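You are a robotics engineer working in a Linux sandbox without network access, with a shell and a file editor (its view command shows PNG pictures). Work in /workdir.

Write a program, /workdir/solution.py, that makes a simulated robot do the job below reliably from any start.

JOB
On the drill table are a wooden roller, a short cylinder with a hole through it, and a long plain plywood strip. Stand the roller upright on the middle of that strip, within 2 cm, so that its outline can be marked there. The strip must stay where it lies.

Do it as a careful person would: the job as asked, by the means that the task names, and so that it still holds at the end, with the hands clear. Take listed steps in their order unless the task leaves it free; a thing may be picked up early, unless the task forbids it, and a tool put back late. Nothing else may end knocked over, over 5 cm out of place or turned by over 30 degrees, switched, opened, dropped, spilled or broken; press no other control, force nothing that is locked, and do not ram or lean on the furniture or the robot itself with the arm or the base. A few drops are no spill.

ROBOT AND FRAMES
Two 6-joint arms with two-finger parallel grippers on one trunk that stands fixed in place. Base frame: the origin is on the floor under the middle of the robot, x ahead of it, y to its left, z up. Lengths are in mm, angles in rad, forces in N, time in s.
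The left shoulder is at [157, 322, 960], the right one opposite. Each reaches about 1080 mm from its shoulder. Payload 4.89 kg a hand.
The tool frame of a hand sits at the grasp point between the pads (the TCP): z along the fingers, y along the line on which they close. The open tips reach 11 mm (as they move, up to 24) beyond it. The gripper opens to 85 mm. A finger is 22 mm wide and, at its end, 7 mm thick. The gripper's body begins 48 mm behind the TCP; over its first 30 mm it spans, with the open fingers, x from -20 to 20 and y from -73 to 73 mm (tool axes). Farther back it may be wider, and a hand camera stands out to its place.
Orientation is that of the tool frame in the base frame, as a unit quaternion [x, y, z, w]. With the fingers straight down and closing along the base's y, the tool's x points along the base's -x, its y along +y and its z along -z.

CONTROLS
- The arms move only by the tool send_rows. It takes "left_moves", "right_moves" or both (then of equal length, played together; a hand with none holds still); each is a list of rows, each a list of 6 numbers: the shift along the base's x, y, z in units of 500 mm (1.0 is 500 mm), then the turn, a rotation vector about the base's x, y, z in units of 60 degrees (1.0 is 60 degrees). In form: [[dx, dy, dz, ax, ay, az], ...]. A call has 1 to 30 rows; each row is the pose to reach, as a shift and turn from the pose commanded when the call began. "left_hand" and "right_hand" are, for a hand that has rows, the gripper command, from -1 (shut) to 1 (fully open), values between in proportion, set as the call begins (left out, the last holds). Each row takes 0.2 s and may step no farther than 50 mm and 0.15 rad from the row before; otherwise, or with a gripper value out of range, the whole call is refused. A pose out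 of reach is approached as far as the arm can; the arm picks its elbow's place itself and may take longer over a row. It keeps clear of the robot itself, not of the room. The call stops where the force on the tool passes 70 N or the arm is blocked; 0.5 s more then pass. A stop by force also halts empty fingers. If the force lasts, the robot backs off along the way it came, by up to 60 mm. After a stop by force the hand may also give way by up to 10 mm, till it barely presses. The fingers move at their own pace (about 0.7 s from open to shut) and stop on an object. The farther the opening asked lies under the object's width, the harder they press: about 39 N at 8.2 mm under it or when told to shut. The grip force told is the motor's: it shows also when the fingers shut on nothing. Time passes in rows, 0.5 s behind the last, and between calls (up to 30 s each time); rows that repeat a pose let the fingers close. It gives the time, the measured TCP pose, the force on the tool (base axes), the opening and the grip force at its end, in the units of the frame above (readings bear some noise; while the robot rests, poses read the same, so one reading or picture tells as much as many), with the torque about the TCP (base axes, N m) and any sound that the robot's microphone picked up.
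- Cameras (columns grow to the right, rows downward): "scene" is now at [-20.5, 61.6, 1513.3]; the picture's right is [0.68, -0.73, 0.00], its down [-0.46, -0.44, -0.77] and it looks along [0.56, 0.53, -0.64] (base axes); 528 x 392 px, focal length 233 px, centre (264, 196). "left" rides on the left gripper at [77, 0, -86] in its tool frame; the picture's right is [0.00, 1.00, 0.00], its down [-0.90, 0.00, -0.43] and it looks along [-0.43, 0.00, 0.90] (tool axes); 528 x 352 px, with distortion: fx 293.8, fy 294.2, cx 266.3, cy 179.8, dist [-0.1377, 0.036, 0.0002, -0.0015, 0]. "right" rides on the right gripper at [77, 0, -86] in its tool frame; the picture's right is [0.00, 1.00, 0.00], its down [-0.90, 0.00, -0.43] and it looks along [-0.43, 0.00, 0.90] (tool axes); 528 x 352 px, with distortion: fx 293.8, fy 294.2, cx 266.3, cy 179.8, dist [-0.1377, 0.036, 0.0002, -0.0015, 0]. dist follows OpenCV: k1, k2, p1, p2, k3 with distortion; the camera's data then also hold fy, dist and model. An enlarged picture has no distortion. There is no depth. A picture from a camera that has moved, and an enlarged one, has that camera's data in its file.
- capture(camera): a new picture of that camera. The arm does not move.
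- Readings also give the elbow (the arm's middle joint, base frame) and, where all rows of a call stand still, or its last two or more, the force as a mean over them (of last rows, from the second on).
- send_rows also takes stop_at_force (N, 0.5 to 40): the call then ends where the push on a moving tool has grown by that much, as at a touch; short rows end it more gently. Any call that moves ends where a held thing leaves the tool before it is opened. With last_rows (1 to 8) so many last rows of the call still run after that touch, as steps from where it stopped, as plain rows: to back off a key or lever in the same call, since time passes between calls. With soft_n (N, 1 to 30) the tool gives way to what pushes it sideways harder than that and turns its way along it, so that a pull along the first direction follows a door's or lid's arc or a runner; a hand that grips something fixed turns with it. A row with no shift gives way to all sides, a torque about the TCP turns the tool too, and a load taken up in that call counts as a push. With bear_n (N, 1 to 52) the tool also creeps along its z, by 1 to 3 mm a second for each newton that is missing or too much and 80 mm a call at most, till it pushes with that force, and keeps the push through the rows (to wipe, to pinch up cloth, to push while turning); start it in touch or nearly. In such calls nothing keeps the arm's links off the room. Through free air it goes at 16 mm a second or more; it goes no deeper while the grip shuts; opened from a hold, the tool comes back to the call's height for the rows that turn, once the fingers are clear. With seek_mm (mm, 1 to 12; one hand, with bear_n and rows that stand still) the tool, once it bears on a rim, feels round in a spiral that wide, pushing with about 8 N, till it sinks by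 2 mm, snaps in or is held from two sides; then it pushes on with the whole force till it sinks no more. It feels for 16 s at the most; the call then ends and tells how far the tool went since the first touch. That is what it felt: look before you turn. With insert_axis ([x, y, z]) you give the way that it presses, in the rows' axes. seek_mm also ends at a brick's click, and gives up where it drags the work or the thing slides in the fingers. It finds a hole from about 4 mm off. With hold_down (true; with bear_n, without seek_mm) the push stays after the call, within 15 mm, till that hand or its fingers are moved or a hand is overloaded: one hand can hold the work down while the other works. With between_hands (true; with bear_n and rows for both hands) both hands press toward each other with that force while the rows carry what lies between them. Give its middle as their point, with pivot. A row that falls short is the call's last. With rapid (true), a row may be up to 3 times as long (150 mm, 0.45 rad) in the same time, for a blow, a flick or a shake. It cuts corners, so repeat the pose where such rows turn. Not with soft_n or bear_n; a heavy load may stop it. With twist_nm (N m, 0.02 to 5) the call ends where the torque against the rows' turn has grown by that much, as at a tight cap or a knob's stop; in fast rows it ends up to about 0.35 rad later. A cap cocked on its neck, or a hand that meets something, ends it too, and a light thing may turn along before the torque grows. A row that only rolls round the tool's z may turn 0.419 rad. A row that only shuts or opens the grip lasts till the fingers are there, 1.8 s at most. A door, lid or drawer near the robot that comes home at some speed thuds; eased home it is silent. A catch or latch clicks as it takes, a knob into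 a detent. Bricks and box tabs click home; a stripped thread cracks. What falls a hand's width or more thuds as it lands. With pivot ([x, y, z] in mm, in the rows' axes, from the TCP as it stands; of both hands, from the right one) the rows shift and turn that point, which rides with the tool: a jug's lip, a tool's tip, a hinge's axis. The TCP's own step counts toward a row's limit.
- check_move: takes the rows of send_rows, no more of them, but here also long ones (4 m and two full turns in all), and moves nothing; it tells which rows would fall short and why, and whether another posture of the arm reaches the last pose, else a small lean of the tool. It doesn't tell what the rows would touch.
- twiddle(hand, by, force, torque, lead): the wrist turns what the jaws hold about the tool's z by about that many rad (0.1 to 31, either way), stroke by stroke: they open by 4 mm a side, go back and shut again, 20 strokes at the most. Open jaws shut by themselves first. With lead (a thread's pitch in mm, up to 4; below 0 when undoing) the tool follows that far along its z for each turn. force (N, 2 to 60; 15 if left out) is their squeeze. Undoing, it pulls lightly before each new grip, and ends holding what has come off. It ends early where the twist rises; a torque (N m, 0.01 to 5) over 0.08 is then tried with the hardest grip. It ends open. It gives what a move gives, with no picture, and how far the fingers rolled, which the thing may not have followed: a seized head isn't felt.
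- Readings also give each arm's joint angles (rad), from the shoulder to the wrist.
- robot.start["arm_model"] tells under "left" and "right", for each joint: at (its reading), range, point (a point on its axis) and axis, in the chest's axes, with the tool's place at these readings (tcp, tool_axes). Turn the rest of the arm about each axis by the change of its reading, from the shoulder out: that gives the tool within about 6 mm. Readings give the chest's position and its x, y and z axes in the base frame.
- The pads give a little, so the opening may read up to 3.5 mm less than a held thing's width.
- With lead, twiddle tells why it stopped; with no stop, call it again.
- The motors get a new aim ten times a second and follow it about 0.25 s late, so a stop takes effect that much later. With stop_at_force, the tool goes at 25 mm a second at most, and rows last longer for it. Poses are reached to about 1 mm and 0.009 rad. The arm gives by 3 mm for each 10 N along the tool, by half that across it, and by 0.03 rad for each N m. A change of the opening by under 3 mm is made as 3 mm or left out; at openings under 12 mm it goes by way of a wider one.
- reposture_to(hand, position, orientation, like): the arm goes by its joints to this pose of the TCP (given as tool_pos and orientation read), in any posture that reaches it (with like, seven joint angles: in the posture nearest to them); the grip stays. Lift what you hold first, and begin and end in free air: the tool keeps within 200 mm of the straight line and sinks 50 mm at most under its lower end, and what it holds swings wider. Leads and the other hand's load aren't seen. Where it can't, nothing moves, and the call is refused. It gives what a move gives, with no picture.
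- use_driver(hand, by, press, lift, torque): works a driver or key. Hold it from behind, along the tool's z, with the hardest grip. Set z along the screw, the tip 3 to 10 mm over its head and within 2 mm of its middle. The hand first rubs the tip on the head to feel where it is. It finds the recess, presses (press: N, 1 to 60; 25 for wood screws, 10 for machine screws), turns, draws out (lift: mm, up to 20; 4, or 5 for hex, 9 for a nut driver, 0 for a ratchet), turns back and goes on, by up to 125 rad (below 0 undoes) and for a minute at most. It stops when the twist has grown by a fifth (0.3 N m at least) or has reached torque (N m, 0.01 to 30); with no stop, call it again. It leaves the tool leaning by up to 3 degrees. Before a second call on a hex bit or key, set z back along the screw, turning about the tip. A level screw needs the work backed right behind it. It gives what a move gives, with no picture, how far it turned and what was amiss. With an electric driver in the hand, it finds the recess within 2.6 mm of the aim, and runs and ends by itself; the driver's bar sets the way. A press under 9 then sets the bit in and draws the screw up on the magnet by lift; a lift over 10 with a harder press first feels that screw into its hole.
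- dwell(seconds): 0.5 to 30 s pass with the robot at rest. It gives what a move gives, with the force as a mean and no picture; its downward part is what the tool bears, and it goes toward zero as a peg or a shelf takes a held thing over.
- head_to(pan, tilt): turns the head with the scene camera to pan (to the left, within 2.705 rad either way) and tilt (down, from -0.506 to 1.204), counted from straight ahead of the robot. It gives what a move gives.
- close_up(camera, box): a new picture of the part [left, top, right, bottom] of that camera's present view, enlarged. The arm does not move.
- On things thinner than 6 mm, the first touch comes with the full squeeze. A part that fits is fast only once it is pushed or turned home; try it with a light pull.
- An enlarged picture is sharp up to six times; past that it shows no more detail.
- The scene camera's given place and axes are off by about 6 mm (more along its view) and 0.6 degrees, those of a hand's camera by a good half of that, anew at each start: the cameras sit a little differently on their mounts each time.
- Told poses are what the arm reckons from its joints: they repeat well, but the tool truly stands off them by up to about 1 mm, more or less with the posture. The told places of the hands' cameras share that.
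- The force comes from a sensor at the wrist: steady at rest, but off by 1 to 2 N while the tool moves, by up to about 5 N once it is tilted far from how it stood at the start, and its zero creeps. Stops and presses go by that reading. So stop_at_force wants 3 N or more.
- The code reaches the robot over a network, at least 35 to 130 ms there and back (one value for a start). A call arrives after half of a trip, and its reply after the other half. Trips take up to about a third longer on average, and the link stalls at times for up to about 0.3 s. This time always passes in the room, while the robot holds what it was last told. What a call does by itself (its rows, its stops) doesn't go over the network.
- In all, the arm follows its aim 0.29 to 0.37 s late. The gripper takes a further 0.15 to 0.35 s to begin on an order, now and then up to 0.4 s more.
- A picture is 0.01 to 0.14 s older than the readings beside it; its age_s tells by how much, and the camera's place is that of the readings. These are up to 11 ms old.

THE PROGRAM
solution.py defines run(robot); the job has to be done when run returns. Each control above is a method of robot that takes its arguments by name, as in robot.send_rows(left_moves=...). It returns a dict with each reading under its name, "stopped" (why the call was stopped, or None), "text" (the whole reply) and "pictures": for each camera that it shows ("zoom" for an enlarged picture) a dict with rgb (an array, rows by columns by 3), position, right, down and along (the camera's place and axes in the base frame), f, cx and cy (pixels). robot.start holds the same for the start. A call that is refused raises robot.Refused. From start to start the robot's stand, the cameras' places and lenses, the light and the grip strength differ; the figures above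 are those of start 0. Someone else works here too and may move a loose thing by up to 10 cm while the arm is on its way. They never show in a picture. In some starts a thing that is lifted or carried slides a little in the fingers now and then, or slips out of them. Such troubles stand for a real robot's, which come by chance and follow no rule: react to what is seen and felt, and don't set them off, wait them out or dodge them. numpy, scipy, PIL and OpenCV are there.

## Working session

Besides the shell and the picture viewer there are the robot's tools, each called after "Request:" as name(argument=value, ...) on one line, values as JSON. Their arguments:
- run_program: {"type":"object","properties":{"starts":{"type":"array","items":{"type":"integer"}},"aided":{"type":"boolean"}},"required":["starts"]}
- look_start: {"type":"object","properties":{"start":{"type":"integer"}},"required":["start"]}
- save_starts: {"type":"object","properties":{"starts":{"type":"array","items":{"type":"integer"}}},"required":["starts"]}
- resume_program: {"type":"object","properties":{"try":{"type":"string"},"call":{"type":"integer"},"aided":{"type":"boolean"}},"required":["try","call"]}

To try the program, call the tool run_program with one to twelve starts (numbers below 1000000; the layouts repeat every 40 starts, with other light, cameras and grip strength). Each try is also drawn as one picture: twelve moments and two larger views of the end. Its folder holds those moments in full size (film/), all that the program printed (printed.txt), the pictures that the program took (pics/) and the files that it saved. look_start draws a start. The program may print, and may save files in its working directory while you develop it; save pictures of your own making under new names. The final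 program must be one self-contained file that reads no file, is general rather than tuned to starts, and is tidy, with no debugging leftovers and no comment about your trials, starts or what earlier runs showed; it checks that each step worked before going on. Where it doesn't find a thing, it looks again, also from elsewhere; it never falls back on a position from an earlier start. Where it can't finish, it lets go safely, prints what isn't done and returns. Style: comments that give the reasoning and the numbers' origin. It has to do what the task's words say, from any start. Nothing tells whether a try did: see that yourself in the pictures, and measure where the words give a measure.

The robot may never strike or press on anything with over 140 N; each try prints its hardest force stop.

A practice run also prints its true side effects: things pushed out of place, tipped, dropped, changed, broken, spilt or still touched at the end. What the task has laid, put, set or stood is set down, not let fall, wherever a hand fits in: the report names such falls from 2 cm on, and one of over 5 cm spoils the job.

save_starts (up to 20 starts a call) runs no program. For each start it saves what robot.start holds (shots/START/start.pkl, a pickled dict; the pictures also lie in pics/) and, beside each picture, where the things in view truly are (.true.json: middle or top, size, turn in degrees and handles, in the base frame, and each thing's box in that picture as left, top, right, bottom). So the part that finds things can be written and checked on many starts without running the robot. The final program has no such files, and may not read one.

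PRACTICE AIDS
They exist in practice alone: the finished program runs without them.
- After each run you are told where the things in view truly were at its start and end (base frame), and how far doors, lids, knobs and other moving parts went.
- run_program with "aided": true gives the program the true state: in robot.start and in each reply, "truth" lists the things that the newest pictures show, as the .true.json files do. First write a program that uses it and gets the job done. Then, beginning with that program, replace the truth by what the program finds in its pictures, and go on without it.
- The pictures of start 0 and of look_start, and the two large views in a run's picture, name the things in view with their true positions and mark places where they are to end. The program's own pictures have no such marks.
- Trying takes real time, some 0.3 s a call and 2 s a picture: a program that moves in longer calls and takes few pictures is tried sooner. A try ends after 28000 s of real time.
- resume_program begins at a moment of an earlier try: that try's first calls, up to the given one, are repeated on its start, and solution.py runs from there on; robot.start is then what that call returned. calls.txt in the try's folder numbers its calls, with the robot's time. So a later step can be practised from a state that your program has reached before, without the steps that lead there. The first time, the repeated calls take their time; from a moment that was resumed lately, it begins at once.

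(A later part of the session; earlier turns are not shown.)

View /workdir/pics/all_scene.png

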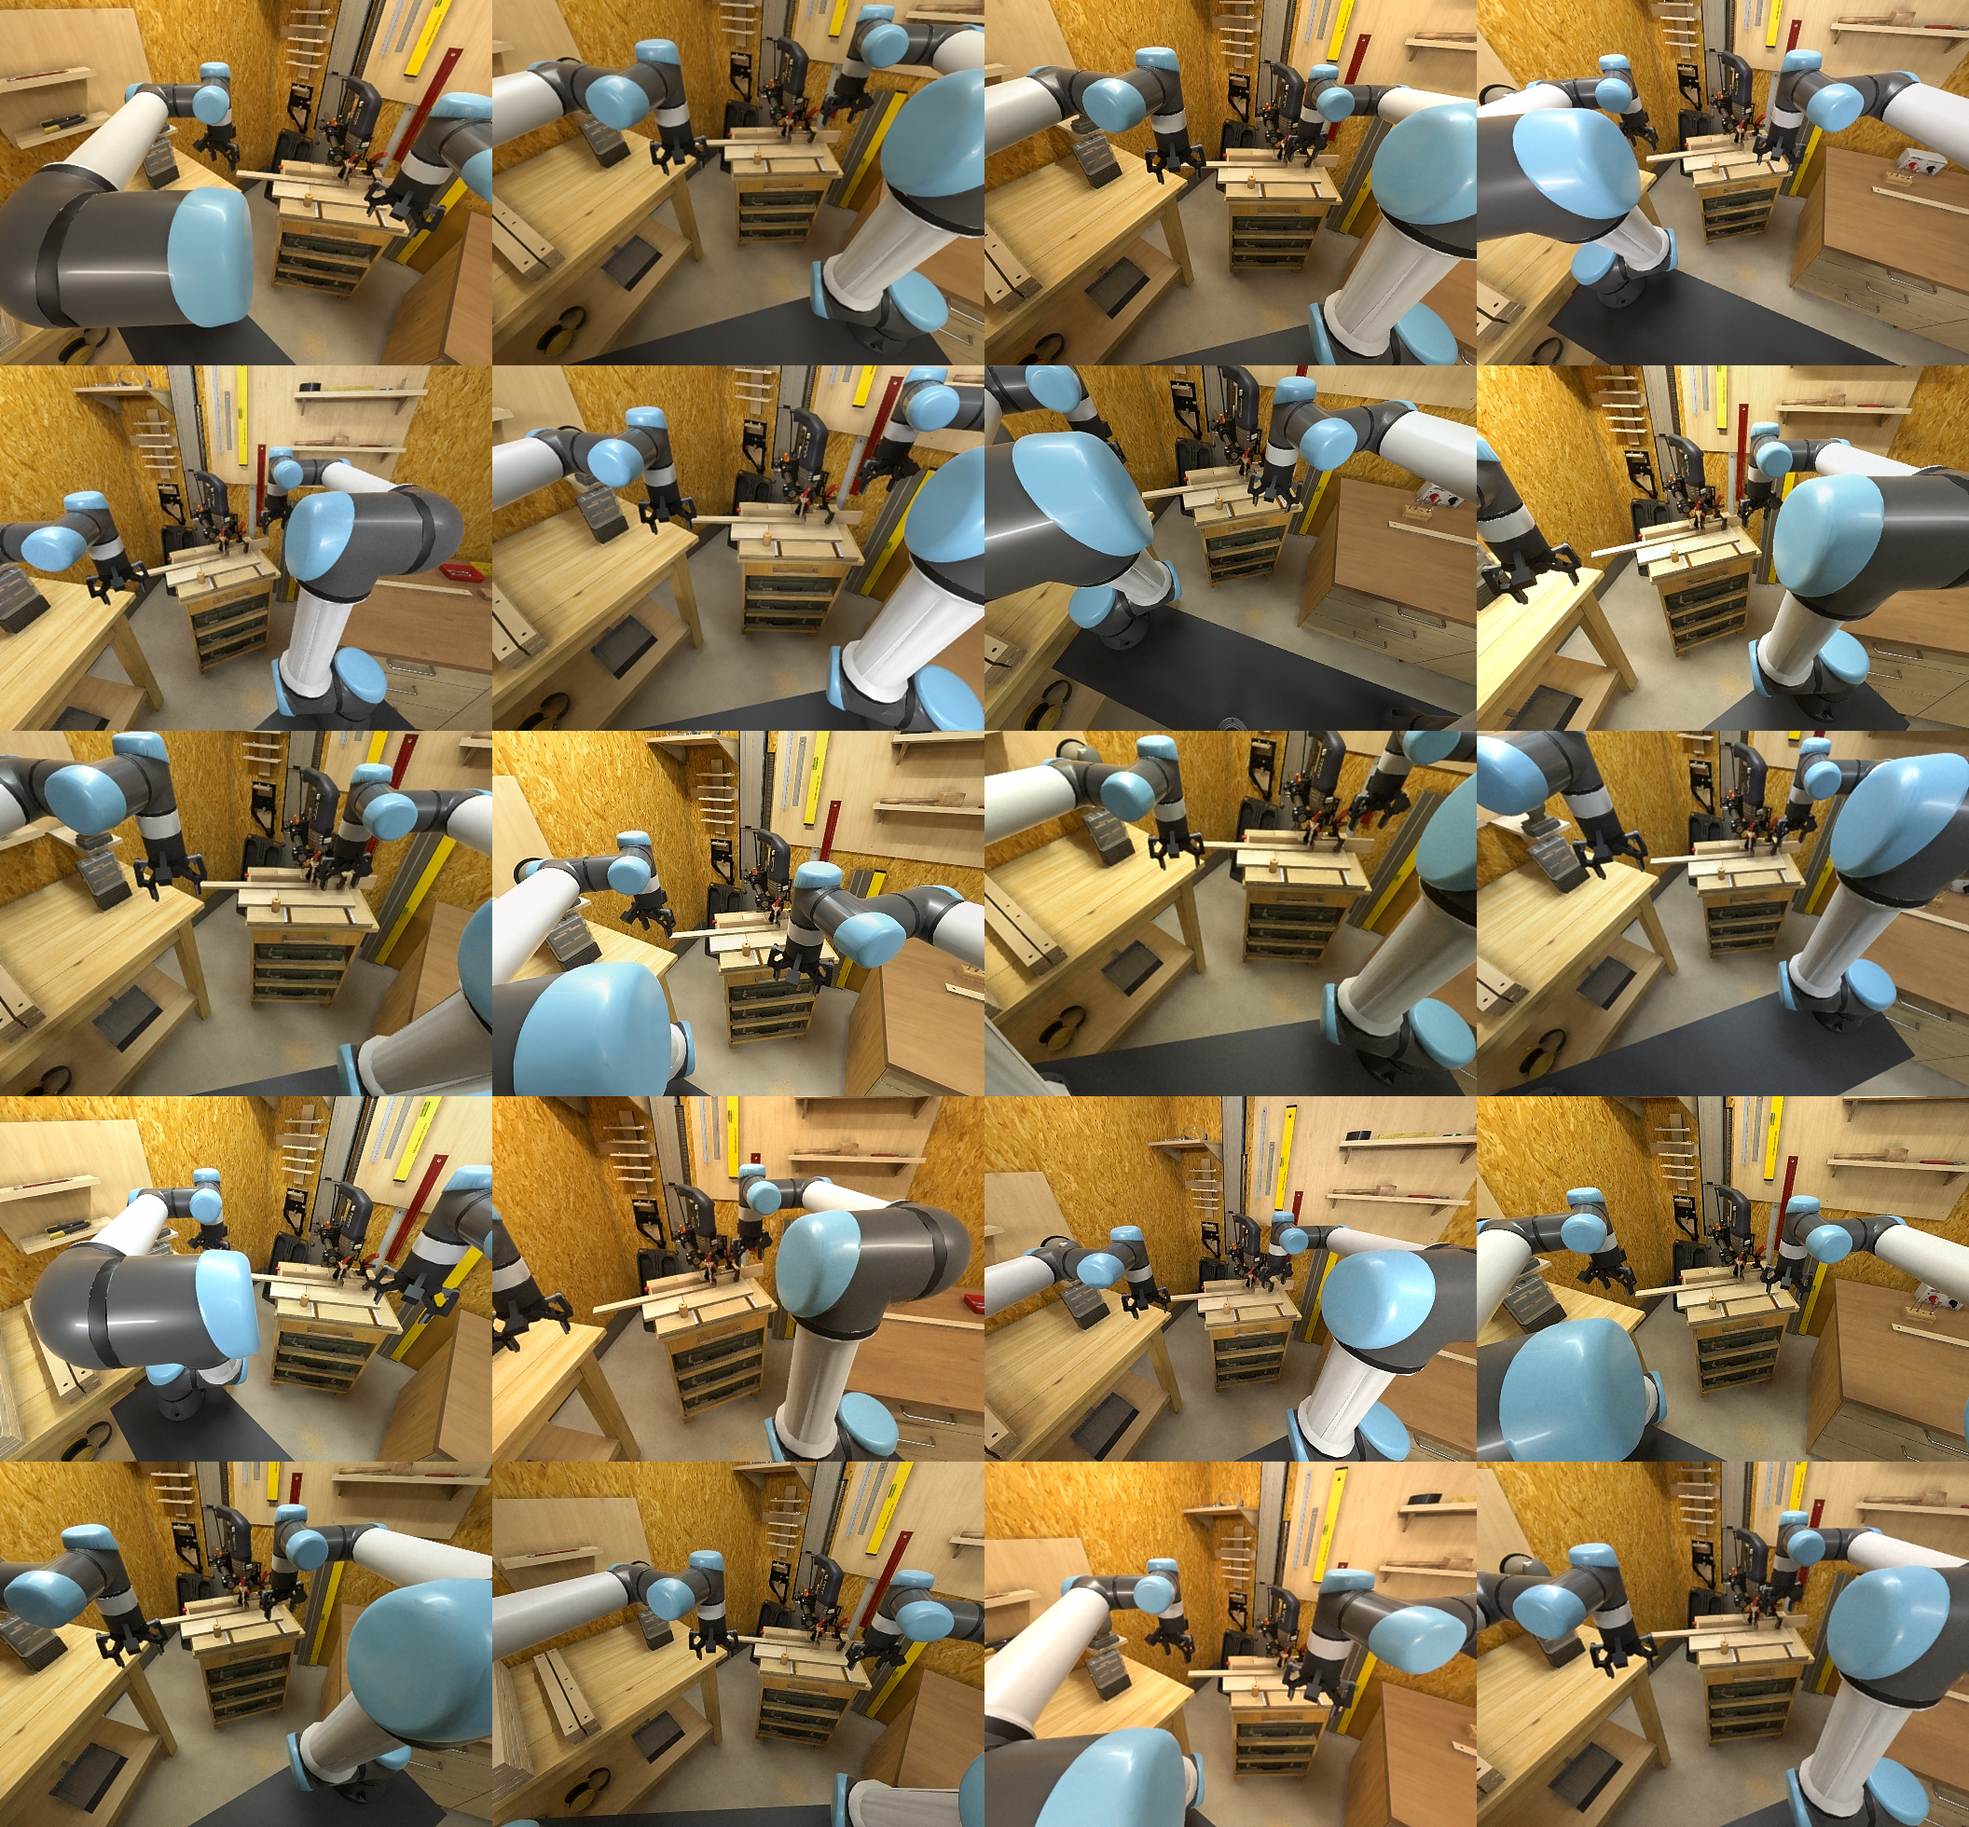

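```bash
cd /workdir; cat > solution.py <<'E'
import numpy as np, pickle
from scipy.spatial.transform import Rotation as Rot

def run(robot):
    st = robot.start
    T = {t['name']: t for t in st['truth']} if isinstance(st['truth'], list) else st['truth']
    print(T)
    ro = np.array(T['wooden roller']['centre']); sp = np.array(T['plywood strip']['centre'])
    yaw = np.radians(T['plywood strip']['yaw'])
    P = st['pictures']['scene']
    def proj(p):
        d = p - P['position']
        return np.array([d @ P['right'], d @ P['down']]) / (d @ P['along']) * P['f'] + [P['cx'], P['cy']]
    u, v = proj(sp)
    out = []
    for w in (264, 140, 88):
        h = w * 392 / 528
        r = robot.close_up(camera='scene', box=[int(u - w / 2), int(v - h / 2), int(u + w / 2), int(v + h / 2)])
        print(r['text']); z = r['pictures']['zoom']; print({k: (x.shape if k == 'rgb' else x) for k, x in z.items()})
    hand = 'left' if sp[1] > 0 else 'right'
    last = [st]
    def move(p, R):
        p0 = np.array(last[0][hand + '_tool_pos']); R0 = Rot.from_quat(last[0][hand + '_orientation'])
        rv = (R * R0.inv()).as_rotvec(); d = p - p0
        n = int(max(np.linalg.norm(d) / 40, np.linalg.norm(rv) / 0.12)) + 1
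        rows = [list(d * (i + 1) / n / 500) + list(rv * (i + 1) / n / np.radians(60)) for i in range(n)]
        print(robot.check_move(**{hand + '_moves': rows})['text'])
        r = robot.send_rows(**{hand + '_moves': rows}); last[0] = r
        print(r['text'], list(r['pictures']), list(r))
    fwd = np.array([-np.sin(yaw), np.cos(yaw), 0])
    R = Rot.from_euler('z', yaw + np.pi / 2) * Rot.from_quat([0, 1, 0, 0])
    move(sp - fwd * 180 + [0, 0, 250], R)
    robot.capture(camera=hand)
    robot.close_up(camera=hand, box=[0, 0, 528, 352])
    robot.close_up(camera=hand, box=[132, 88, 396, 264])
    move(sp - fwd * 100 + [0, 0, 150], R)
    robot.capture(camera=hand)
    robot.capture(camera='scene')
E
```

```text
(no output)
```

Request:
run_program(starts=[0,1], aided=true)

```text
start 0: the program ran to its end; ended at 7 s after 12 calls; force stops 0; side effects: none; picture: runs/002_start0/film.png
truly, at the start (base frame, mm): wooden roller middle [660.0, 330.0, 855.0], turned -90.0 degrees; plywood strip middle [733.0, 474.0, 850.0], turned -57.0 degrees; clear case lid middle [288.0, 846.0, 1015.0], turned to 0.0 degrees (shut 0.0, open 120.0); dowel case middle [288.0, 863.0, 980.0], turned -90.0 degrees; disc sander middle [340.0, 930.0, 1177.0], turned -90.0 degrees; gear slider middle [841.0, 234.0, 1091.0], slid to -0.0 (shut 0.0, open 22.0); support board middle [697.0, 439.0, 834.0], turned -57.0 degrees
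truly, at the end (base frame, mm): wooden roller middle [660.0, 330.0, 855.0], turned -90.0 degrees; plywood strip middle [733.0, 474.0, 850.0], turned -57.0 degrees; support board middle [697.0, 439.0, 834.0], turned -57.0 degrees; drill bit middle [863.0, 270.0, 920.0], turned -90.0 degrees; gear slider middle [841.0, 234.0, 1091.0], slid to -0.0 (shut 0.0, open 22.0); electric drill middle [889.0, 313.0, 1120.0], slid to -0.0 (shut 0.0, open 48.0); orange clamp lever middle [922.0, 407.0, 1104.0], turned to -0.0 degrees (shut 0.0, open 80.0); backing board middle [832.0, 232.0, 834.0], turned -57.0 degrees; drill fence middle [918.0, 309.0, 852.0], slid to 0.0 (shut 0.0, open 20.0); drill carriage middle [1009.0, 395.0, 1035.0], slid to -0.0 (shut 0.0, open 27.0); stop block middle [915.0, 198.0, 863.0], turned -57.0 degrees; boom crank middle [1017.0, 494.0, 978.0], turned to -0.0 degrees (shut 0.0, open 280.0); screwdriver middle [927.0, 578.0, 774.0], turned -43.0 degrees; clamp trigger middle [961.0, 189.0, 999.0], turned to -0.0 degrees (shut 0.0, open 14.0); bar clamp middle [971.0, 195.0, 898.0], turned -57.0 degrees; clamp jaw middle [973.0, 197.0, 934.0], slid to 50.2 (shut 0.0, open 100.0)
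truly, parts that move: clear case lid turns from 0 (shut) to 120 (open) degrees: 0 at the start, 0 to 0 on the way, 0 at the end; gear slider slides from 0 (shut) to 22 (open) mm: -0 at the start, -0 to -0 on the way, -0 at the end; electric drill slides from 0 (shut) to 48 (open) mm: -0 at the start, -0 to -0 on the way, -0 at the end; orange clamp lever turns from 0 (shut) to 80 (open) degrees: -0 at the start, -0 to -0 on the way, -0 at the end; drill fence slides from 0 (shut) to 20 (open) mm: 0 at the start, 0 to 0 on the way, 0 at the end; drill carriage slides from 0 (shut) to 27 (open) mm: -0 at the start, -0 to -0 on the way, -0 at the end; clamp trigger turns from 0 (shut) to 14 (open) degrees: -0 at the start, -0 to -0 on the way, -0 at the end; chuck sleeve turns from 0 (shut) to 180 (open) degrees: 0 at the start, 0 to 0 on the way, 0 at the end
os: [581.4, 376.6, 1099.9]
left_orientation: [-0.282, 0.959, 0.001, -0.001]
left_wrist_force: [-0.2, 0.0, 0.0]
left_torque: [-0.01, -0.04, 0.01]
left_width: 85.2
left_finger_force: 0.0
left_joint angles: [-0.176, 0.038, 0.0, 1.641, 1.677, 1.571, 0.398]
left_elbow: [78.1, 416.2, 1385.0]
right_tool_pos: [472.4, 40.4, 1104.6]
right_orientation: [0.002, 1.0, -0.001, 0.0]
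right_wrist_force: [-0.3, -0.2, -0.1]
right_torque: [0.02, -0.04, 0.0]
right_width: 85.2
right_finger_force: 0.0
right_joint angles: [0.621, 0.267, 0.0, 1.363, 1.628, 1.571, 0.625]
right_elbow: [147.1, -349.0, 1370.1]
left joints allow a turn about the tool's z of: [3.316, -2.618]
chest position: [-0.0, -0.0, 960.0]
chest axes: [[1.0, 0.0, 0.0], [0.0, 1.0, 0.0], [0.0, 0.0, 1.0]]
head pan, tilt: [0.754, 0.689] [] ['stopped', 'text', 'time', 'left_tool_pos', 'left_orientation', 'left_wrist_force', 'left_torque', 'left_width', 'left_finger_force', 'left_joint angles', 'left_elbow', 'right_tool_pos', 'right_orientation', 'right_wrist_force', 'right_torque', 'right_width', 'right_finger_force', 'right_joint angles', 'right_elbow', "left joints allow a turn about the tool's z of", 'chest position', 'chest axes', 'head pan, tilt', 'truth', 'pictures']
every row is in reach
time: 6.3
left_tool_pos: [649.6, 418.7, 1000.2]
left_orientation: [-0.287, 0.958, -0.002, 0.001]
left_wrist_force: [-0.1, 0.4, -0.2]
left_torque: [-0.05, -0.02, -0.01]
left_width: 85.2
left_finger_force: 0.0
left_joint angles: [-0.229, 0.246, 0.0, 1.663, 1.913, 1.569, 0.354]
left_elbow: [162.1, 436.9, 1372.0]
right_tool_pos: [472.4, 40.3, 1104.6]
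right_orientation: [0.002, 1.0, -0.001, 0.0]
right_wrist_force: [-0.5, -0.3, -0.3]
right_torque: [0.04, -0.07, 0.0]
right_width: 85.2
right_finger_force: 0.0
right_joint angles: [0.621, 0.267, 0.0, 1.363, 1.628, 1.571, 0.625]
right_elbow: [147.1, -349.0, 1370.1]
left joints allow a turn about the tool's z of: [3.316, -2.618]
chest position: [-0.0, -0.0, 960.0]
chest axes: [[1.0, 0.0, 0.0], [0.0, 1.0, 0.0], [0.0, 0.0, 1.0]]
head pan, tilt: [0.754, 0.689] [] ['stopped', 'text', 'time', 'left_tool_pos', 'left_orientation', 'left_wrist_force', 'left_torque', 'left_width', 'left_finger_force', 'left_joint angles', 'left_elbow', 'right_tool_pos', 'right_orientation', 'right_wrist_force', 'right_torque', 'right_width', 'right_finger_force', 'right_joint angles', 'right_elbow', "left joints allow a turn about the tool's z of", 'chest position', 'chest axes', 'head pan, tilt', 'truth', 'pictures']

start 1: the program ran to its end; ended at 5 s after 12 calls; force stops 0; side effects: none; picture: runs/002_start1/film.png
truly, at the start (base frame, mm): wooden roller middle [771.0, -304.0, 855.0], turned -135.0 degrees; plywood strip middle [924.0, -254.0, 850.0], turned -102.0 degrees; chuck sleeve middle [872.0, -490.0, 990.0], turned to 0.0 degrees (shut 0.0, open 180.0); drill chuck middle [872.0, -490.0, 981.0], turned to 0.0 degrees (shut 0.0, open 360.0); electric drill middle [921.0, -478.0, 1120.0], slid to -0.0 (shut 0.0, open 48.0); clamp trigger middle [884.0, -617.0, 999.0], turned to -0.0 degrees (shut 0.0, open 14.0); drill bit middle [872.0, -490.0, 920.0], turned -135.0 degrees; bar clamp middle [895.0, -619.0, 898.0], turned -102.0 degrees; backing board middle [823.0, -494.0, 834.0], turned -102.0 degrees; stop block middle [858.0, -577.0, 863.0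], turned -102.0 degrees; clamp jaw middle [898.0, -620.0, 934.0], slid to 50.2 (shut 0.0, open 100.0)
truly, at the end (base frame, mm): wooden roller middle [771.0, -304.0, 855.0], turned -135.0 degrees; plywood strip middle [924.0, -254.0, 850.0], turned -102.0 degrees; support board middle [874.0, -252.0, 834.0], turned -102.0 degrees; drill bit middle [872.0, -490.0, 920.0], turned -135.0 degrees; electric drill middle [921.0, -478.0, 1120.0], slid to -0.0 (shut 0.0, open 48.0); backing board middle [823.0, -494.0, 834.0], turned -102.0 degrees; drill fence middle [939.0, -501.0, 852.0], slid to 0.0 (shut 0.0, open 20.0); drill carriage middle [1064.0, -504.0, 1035.0], slid to -0.0 (shut 0.0, open 27.0); stop block middle [858.0, -577.0, 863.0], turned -102.0 degrees; boom crank middle [1139.0, -440.0, 978.0], turned to -0.0 degrees (shut 0.0, open 280.0); screwdriver middle [1135.0, -317.0, 774.0], turned -88.0 degrees; drill cabinet drawer middle [886.0, -484.0, 658.0], slid to 0.0 (shut 0.0, open 300.0)
truly, parts that move: chuck sleeve turns from 0 (shut) to 180 (open) degrees: 0 at the start, 0 to 0 on the way, 0 at the end; drill chuck turns from 0 (shut) to 360 (open) degrees: 0 at the start, 0 to 0 on the way, 0 at the end; electric drill slides from 0 (shut) to 48 (open) mm: -0 at the start, -0 to -0 on the way, -0 at the end; clamp trigger turns from 0 (shut) to 14 (open) degrees: -0 at the start, -0 to -0 on the way, -0 at the end; clamp jaw slides from 0 (shut) to 100 (open) mm: 50.2 at the start, 50.2 to 50.2 on the way, 50.2 at the end; gear slider slides from 0 (shut) to 22 (open) mm: -0 at the start, -0 to -0 on the way, -0 at the end; drill run switch slides from 0 (shut) to 16 (open) mm: 0 at the start, 0 to 0 on the way, 0 at the end; drill trigger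 slides from 0 (shut) to 7 (open) mm: -0 at the start, -0 to -0 on the way, -0 at the end
3.5, 17.7, 1106.1]
left_orientation: [0.0, 1.0, 0.0, 0.0]
left_wrist_force: [0.2, -0.2, -0.1]
left_torque: [0.03, 0.03, 0.01]
left_width: 85.0
left_finger_force: 0.1
left_joint angles: [0.538, 0.168, 0.0, 1.482, 1.648, 1.571, 0.538]
left_elbow: [116.7, 378.0, 1379.0]
right_tool_pos: [747.3, -216.7, 1100.0]
right_orientation: [0.103, 0.995, 0.0, -0.002]
right_wrist_force: [0.2, -0.3, 0.2]
right_torque: [0.05, 0.02, 0.01]
right_width: 85.0
right_finger_force: 0.0
right_joint angles: [0.099, 0.525, 0.0, 1.009, 1.531, 1.569, 0.305]
right_elbow: [271.0, -392.0, 1328.0]
right joints allow a turn about the tool's z of: [2.618, -3.316]
chest position: [0.0, 0.0, 960.0]
chest axes: [[1.0, 0.0002, -0.0001], [-0.0002, 1.0, -0.0001], [0.0001, 0.0001, 1.0]]
head pan, tilt: [-0.239, 0.777] [] ['stopped', 'text', 'time', 'left_tool_pos', 'left_orientation', 'left_wrist_force', 'left_torque', 'left_width', 'left_finger_force', 'left_joint angles', 'left_elbow', 'right_tool_pos', 'right_orientation', 'right_wrist_force', 'right_torque', 'right_width', 'right_finger_force', 'right_joint angles', 'right_elbow', "right joints allow a turn about the tool's z of", 'chest position', 'chest axes', 'head pan, tilt', 'truth', 'pictures']
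every row is in reach
time: 4.8
left_tool_pos: [473.5, 17.6, 1106.2]
left_orientation: [0.0, 1.0, 0.0, 0.0]
left_wrist_force: [-0.3, -0.5, 0.5]
left_torque: [0.07, -0.03, -0.01]
left_width: 85.0
left_finger_force: 0.1
left_joint angles: [0.538, 0.168, 0.0, 1.482, 1.648, 1.571, 0.538]
left_elbow: [116.7, 378.0, 1379.0]
right_tool_pos: [826.1, -233.7, 999.6]
right_orientation: [0.108, 0.994, 0.0, 0.002]
right_wrist_force: [0.5, 0.3, 0.1]
right_torque: [-0.06, 0.05, 0.0]
right_width: 85.0
right_finger_force: 0.0
right_joint angles: [0.068, 0.737, 0.0, 0.918, 1.658, 1.571, 0.283]
right_elbow: [345.0, -394.0, 1275.0]
right joints allow a turn about the tool's z of: [2.793, -3.316]
chest position: [0.0, -0.1, 960.0]
chest axes: [[1.0, 0.0, -0.0001], [0.0, 1.0, 0.0], [0.0001, 0.0, 1.0]]
head pan, tilt: [-0.239, 0.777] [] ['stopped', 'text', 'time', 'left_tool_pos', 'left_orientation', 'left_wrist_force', 'left_torque', 'left_width', 'left_finger_force', 'left_joint angles', 'left_elbow', 'right_tool_pos', 'right_orientation', 'right_wrist_force', 'right_torque', 'right_width', 'right_finger_force', 'right_joint angles', 'right_elbow', "right joints allow a turn about the tool's z of", 'chest position', 'chest axes', 'head pan, tilt', 'truth', 'pictures']
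```

```bash
cd /workdir; ls -R runs/002_start0 | head -60; cat runs/002_start0/calls.txt; head -c 3500 runs/002_start0/printed.txt
```

```text
runs/002_start0:
calls.txt
film
film.png
pics
printed.txt
solution.py

runs/002_start0/film:
00_0s.png
01_0s.png
02_6s.png
03_6s.png
04_6s.png
05_6s.png
06_7s.png
07_7s.png
08_7s.png
09_7s.png
10_7s.png
11_7s.png

runs/002_start0/pics:
000_left.json
000_left.png
000_right.json
000_right.png
000_scene.json
000_scene.png
001_zoom.json
001_zoom.png
002_zoom.json
002_zoom.png
003_zoom.json
003_zoom.png
006_left.json
006_left.png
007_zoom.json
007_zoom.png
008_zoom.json
008_zoom.png
012_left.json
012_left.png
013_scene.json
013_scene.png
1 0.1 s close_up
2 0.2 s close_up
3 0.3 s close_up
4 0.4 s check_move
5 3.4 s send_rows
6 3.5 s capture
7 3.6 s close_up
8 3.7 s close_up
9 4.0 s check_move
10 6.3 s send_rows
11 6.4 s capture
12 6.5 s capture
{'wooden roller': {'name': 'wooden roller', 'centre': [660.0, 330.0, 855.0], 'size': [35.0, 35.0, 60.0], 'yaw': -90.0, 'tilt': 0, 'foot_top_z': [825.0, 885.0]}, 'plywood strip': {'name': 'plywood strip', 'centre': [733.0, 474.0, 850.0], 'size': [533.0, 38.0, 15.0], 'yaw': -57.0, 'tilt': 0, 'foot_top_z': [843.0, 858.0]}, 'clear case lid': {'name': 'clear case lid', 'centre': [288.0, 846.0, 1015.0], 'handles': [[224.0, 852.0, 1020.0]], 'moves': 'turns', 'axis': [0.0, 0.0, 1.0], 'pivot': [352.0, 866.0, 1010.0], 'now': 0.0, 'shut_open': [0.0, 120.0]}, 'dowel case': {'name': 'dowel case', 'centre': [288.0, 863.0, 980.0], 'size': [54.0, 128.0, 200.0], 'yaw': -90.0, 'tilt': 0, 'foot_top_z': [880.0, 1080.0]}, 'disc sander': {'name': 'disc sander', 'centre': [340.0, 930.0, 1177.0], 'size': [120.0, 108.0, 174.0], 'yaw': -90.0, 'tilt': 0, 'foot_top_z': [1090.0, 1264.0]}, 'gear slider': {'name': 'gear slider',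 'centre': [841.0, 234.0, 1091.0], 'handles': [[840.0, 231.0, 1091.0]], 'moves': 'slides', 'axis': [0.0, 0.0, 1.0], 'now': -0.0, 'shut_open': [0.0, 22.0]}, 'support board': {'name': 'support board', 'centre': [697.0, 439.0, 834.0], 'size': [171.0, 137.0, 18.0], 'yaw': -57.0, 'tilt': 0, 'foot_top_z': [825.0, 843.0]}}
2.00 times; it has an f, cx and cy of its own
{'position': array([ -20.5,   61.6, 1513.3]), 'right': array([ 0.6849, -0.7286,  0.    ]), 'down': array([-0.4634, -0.4356, -0.7717]), 'along': array([ 0.5623,  0.5286, -0.6359]), 'f': 466.1, 'cx': 170.0, 'cy': 204.0, 'age_s': 0.042, 'rgb': (392, 528, 3)}
3.77 times; it has an f, cx and cy of its own
{'position': array([ -20.5,   61.6, 1513.3]), 'right': array([ 0.6849, -0.7286,  0.    ]), 'down': array([-0.4633, -0.4356, -0.7717]), 'along': array([ 0.5623,  0.5286, -0.6359]), 'f': 878.4, 'cx': 86.8, 'cy': 211.1, 'age_s': 0.029, 'rgb': (392, 528, 3)}
6.00 times; it has an f, cx and cy of its own
{'position': array([ -20.5,   61.6, 1513.3]), 'right': array([ 0.6849, -0.7286,  0.    ]), 'down': array([-0.4634, -0.4356, -0.7717]), 'along': array([ 0.5623,  0.5286, -0.6359]), 'f': 1398.3, 'cx': -18.0, 'cy': 223.0, 'age_s': 0.015, 'rgb': (392, 528, 3)}
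every row is in reach
time: 3.4
left_tool_pos: [581.4, 376.6, 1099.9]
left_orientation: [-0.282, 0.959, 0.001, -0.001]
left_wrist_force: [-0.2, 0.0, 0.0]
left_torque: [-0.01, -0.04, 0.01]
left_width: 85.2
left_finger_force: 0.0
left_joint angles: [-0.176, 0.038, 0.0, 1.641, 1.677, 1.571, 0.398]
left_elbow: [78.1, 416.2, 1385.0]
right_tool_pos: [472.4, 40.4, 1104.6]
right_orientation: [0.002, 1.0, -0.001, 0.0]
right_wrist_force: [-0.3, -0.2, -0.1]
right_torque: [0.02, -0.04, 0.0]
right_width: 85.2
right_finger_force: 0.0
right_joint angles: [0.621, 0.267, 0.0, 1.363, 1.628, 1.571, 0.625]
right_elbow: [147.1, -349.0, 1370.1]
left joints allow a turn about the tool's z of: [3.316, -2.618]
chest position: [-0.0, -0.0, 960.0]
chest axes: [[1.0, 0.0, 0.0], [0.0, 1.0, 0.0], [0.0, 0.0, 1.0]]
head pan, tilt: [0.754, 0.689] [] ['stopped', 'text', 'time', 'left_tool_pos', 'left_orientation', 'left_wrist_force', 'left_torque', 'left_width', 'left_finger_force', 'left_joint angles', 'left_elbow', 'right_tool_pos', 'right_orientation', 'right_wrist_force', 'right_torque', 'right_width', 'right_finger_force', 'right_joint angles', 'right_elbow', "left joints allow a turn about the tool's z of", 'chest position', 'chest axes', 'head pan, tilt', 'truth', 'pictures']
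every row is in reach
time: 6.3
left_tool_pos: [649.6, 418.7, 1000.2]
left_orientation: [-0.287
```

View /workdir/runs/002_start0/film.png

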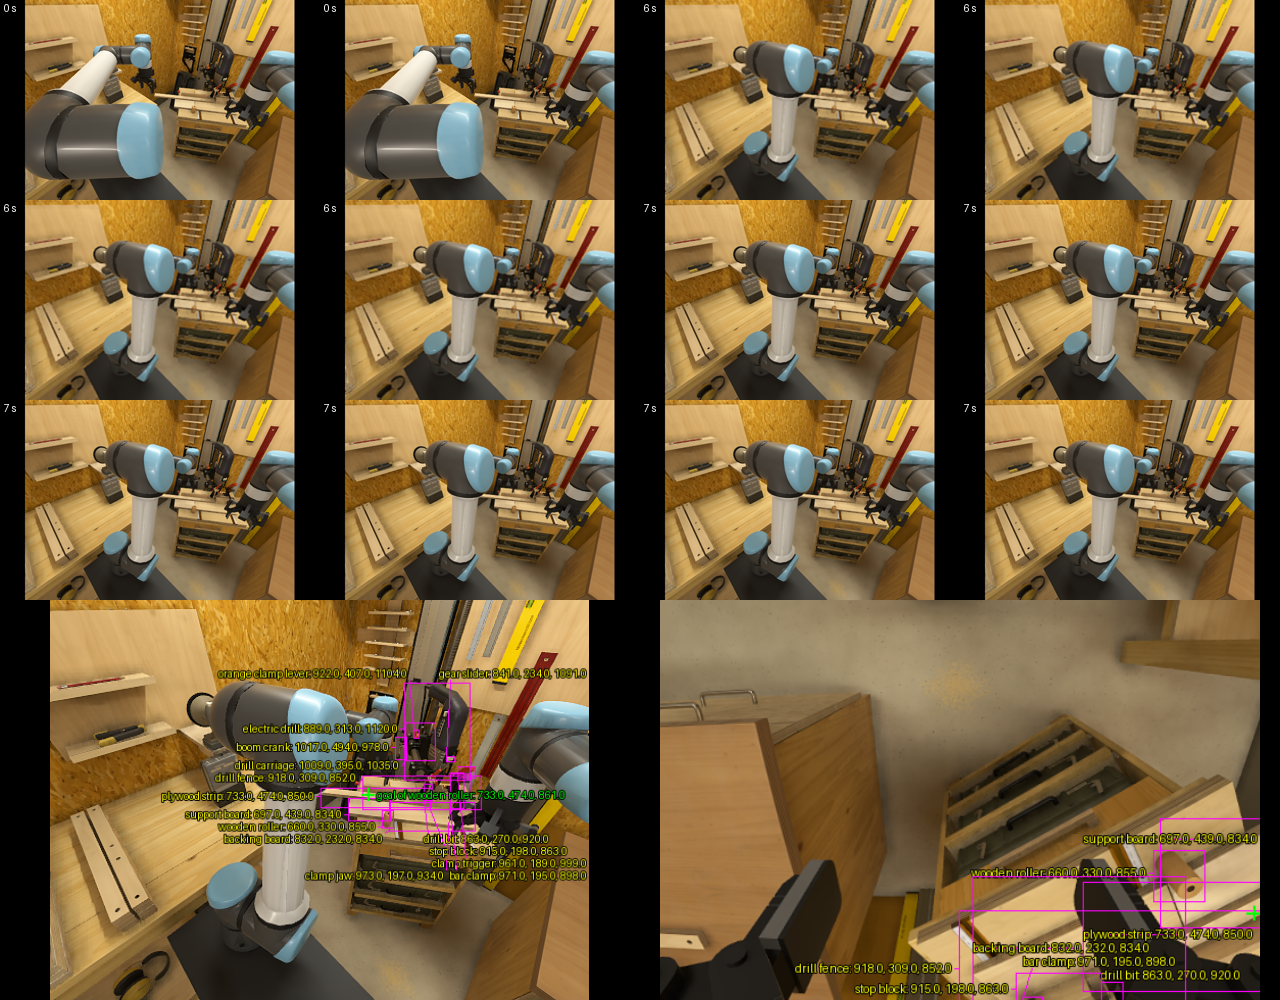

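```bash
cd /workdir; cat > sheet.py <<'E'
import sys
from PIL import Image, ImageDraw
out=sys.argv[1]; cols=int(sys.argv[2]); sc=float(sys.argv[3]); fs=sys.argv[4:]
ims=[Image.open(f).convert('RGB') for f in fs]
w=int(max(i.width for i in ims)*sc); h=int(max(i.height for i in ims)*sc)
W=Image.new('RGB',(w*cols,h*((len(ims)+cols-1)//cols)))
for k,(i,f) in enumerate(zip(ims,fs)):
    j=i.resize((int(i.width*sc),int(i.height*sc)),Image.LANCZOS); ImageDraw.Draw(j).text((3,3),f[-32:],fill=(0,255,255))
    W.paste(j,(w*(k%cols),h*(k//cols)))
W.save(out)
E
python3 sheet.py pics/a.png 2 1.6 runs/002_start0/pics/00[23]_zoom.png runs/002_start1/pics/00[23]_zoom.png
python3 sheet.py pics/b.png 2 1.6 runs/002_start0/pics/{006_left,008_zoom,012_left}.png runs/002_start1/pics/{006_right,008_zoom,012_right}.png
```

```text
Traceback (most recent call last):
  File "/workdir/sheet.py", line 4, in <module>
    ims=[Image.open(f).convert('RGB') for f in fs]
         ~~~~~~~~~~^^^
FileNotFoundError: [Errno 2] No such file or directory: 'runs/002_start1/pics/012_right.png'
```

View /workdir/pics/a.png

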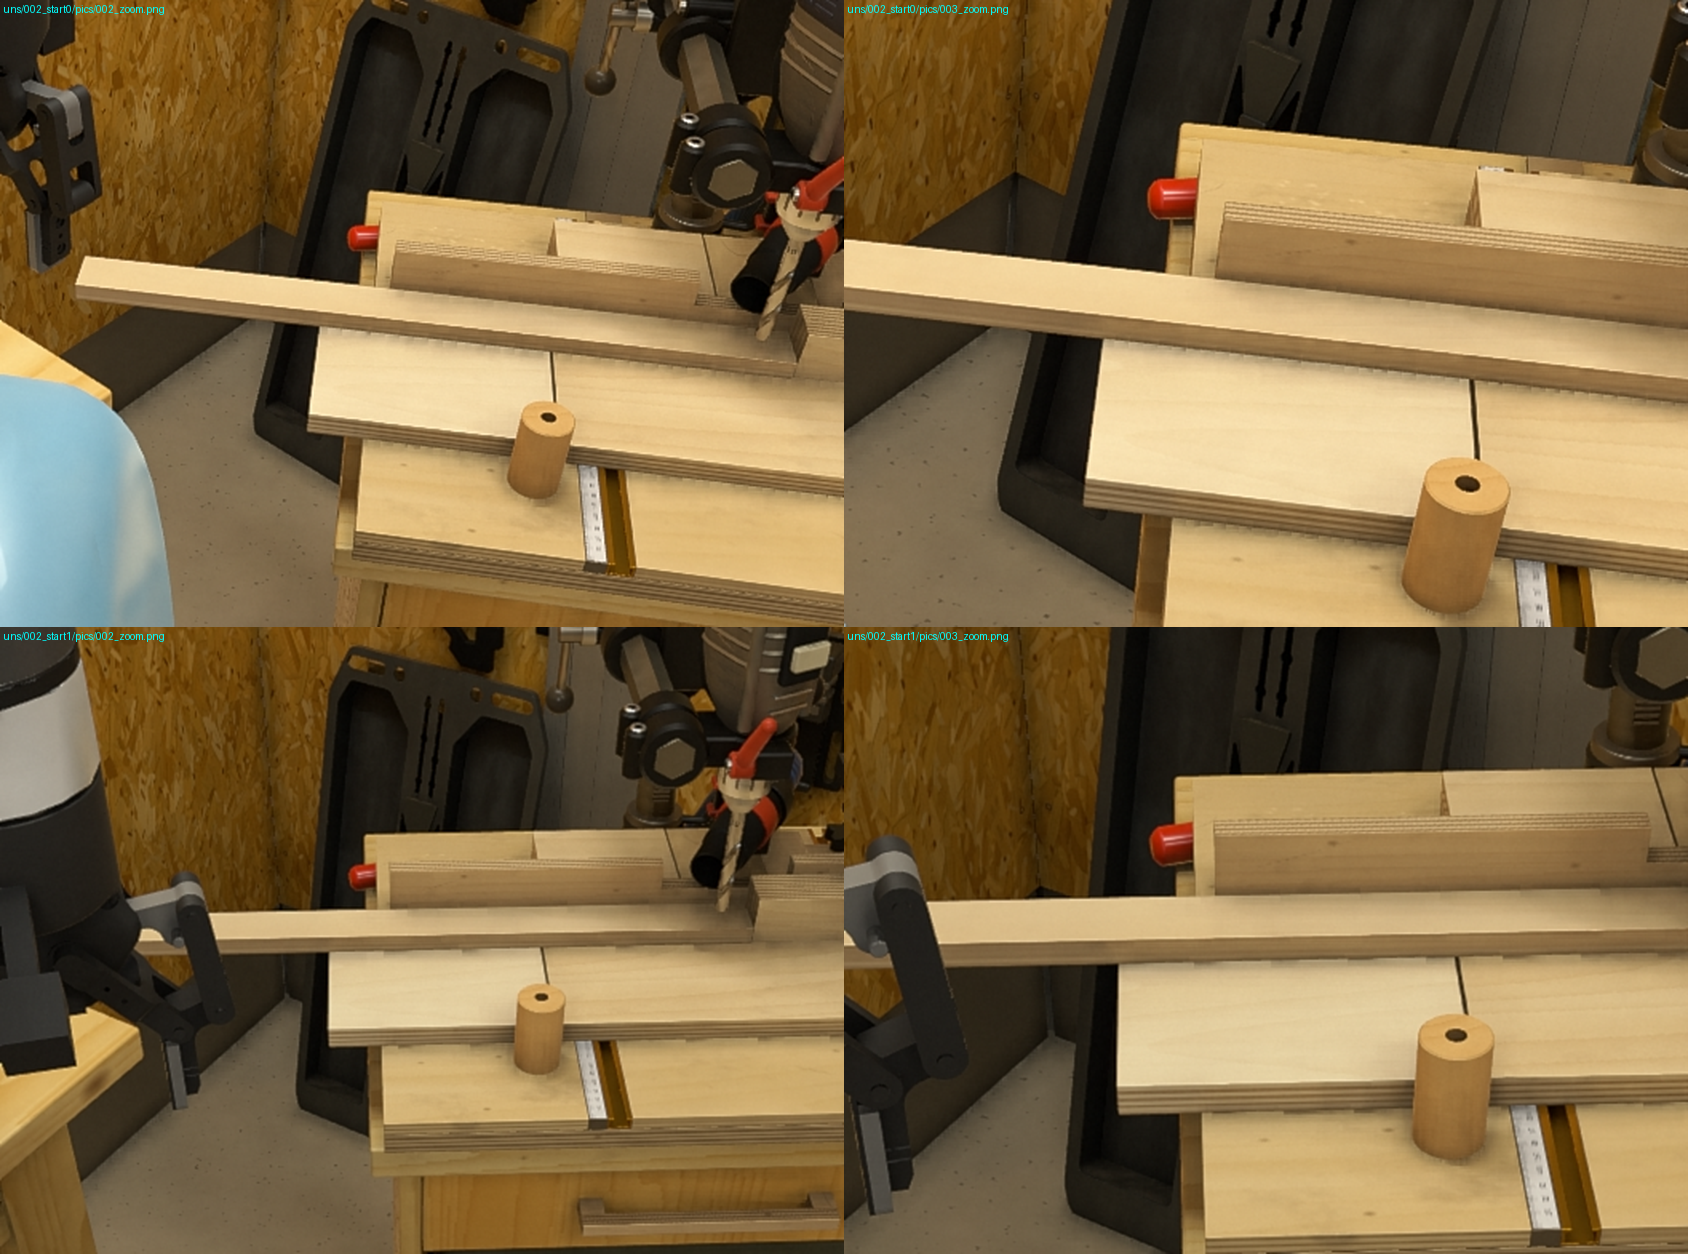

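View /workdir/pics/b.png

```text
The path /workdir/pics/b.png does not exist. Please provide a valid path.
```

```bash
cd /workdir; ls runs/002_start1/pics/*.png; python3 sheet.py pics/b.png 2 1.6 runs/002_start0/pics/{006_left,008_zoom,012_left}.png runs/002_start1/pics/{006_right,008_zoom,01*_right}.png
```

```text
runs/002_start1/pics/000_left.png
runs/002_start1/pics/000_right.png
runs/002_start1/pics/000_scene.png
runs/002_start1/pics/001_zoom.png
runs/002_start1/pics/002_zoom.png
runs/002_start1/pics/003_zoom.png
runs/002_start1/pics/006_right.png
runs/002_start1/pics/007_zoom.png
runs/002_start1/pics/008_zoom.png
runs/002_start1/pics/011_right.png
runs/002_start1/pics/012_scene.png
```

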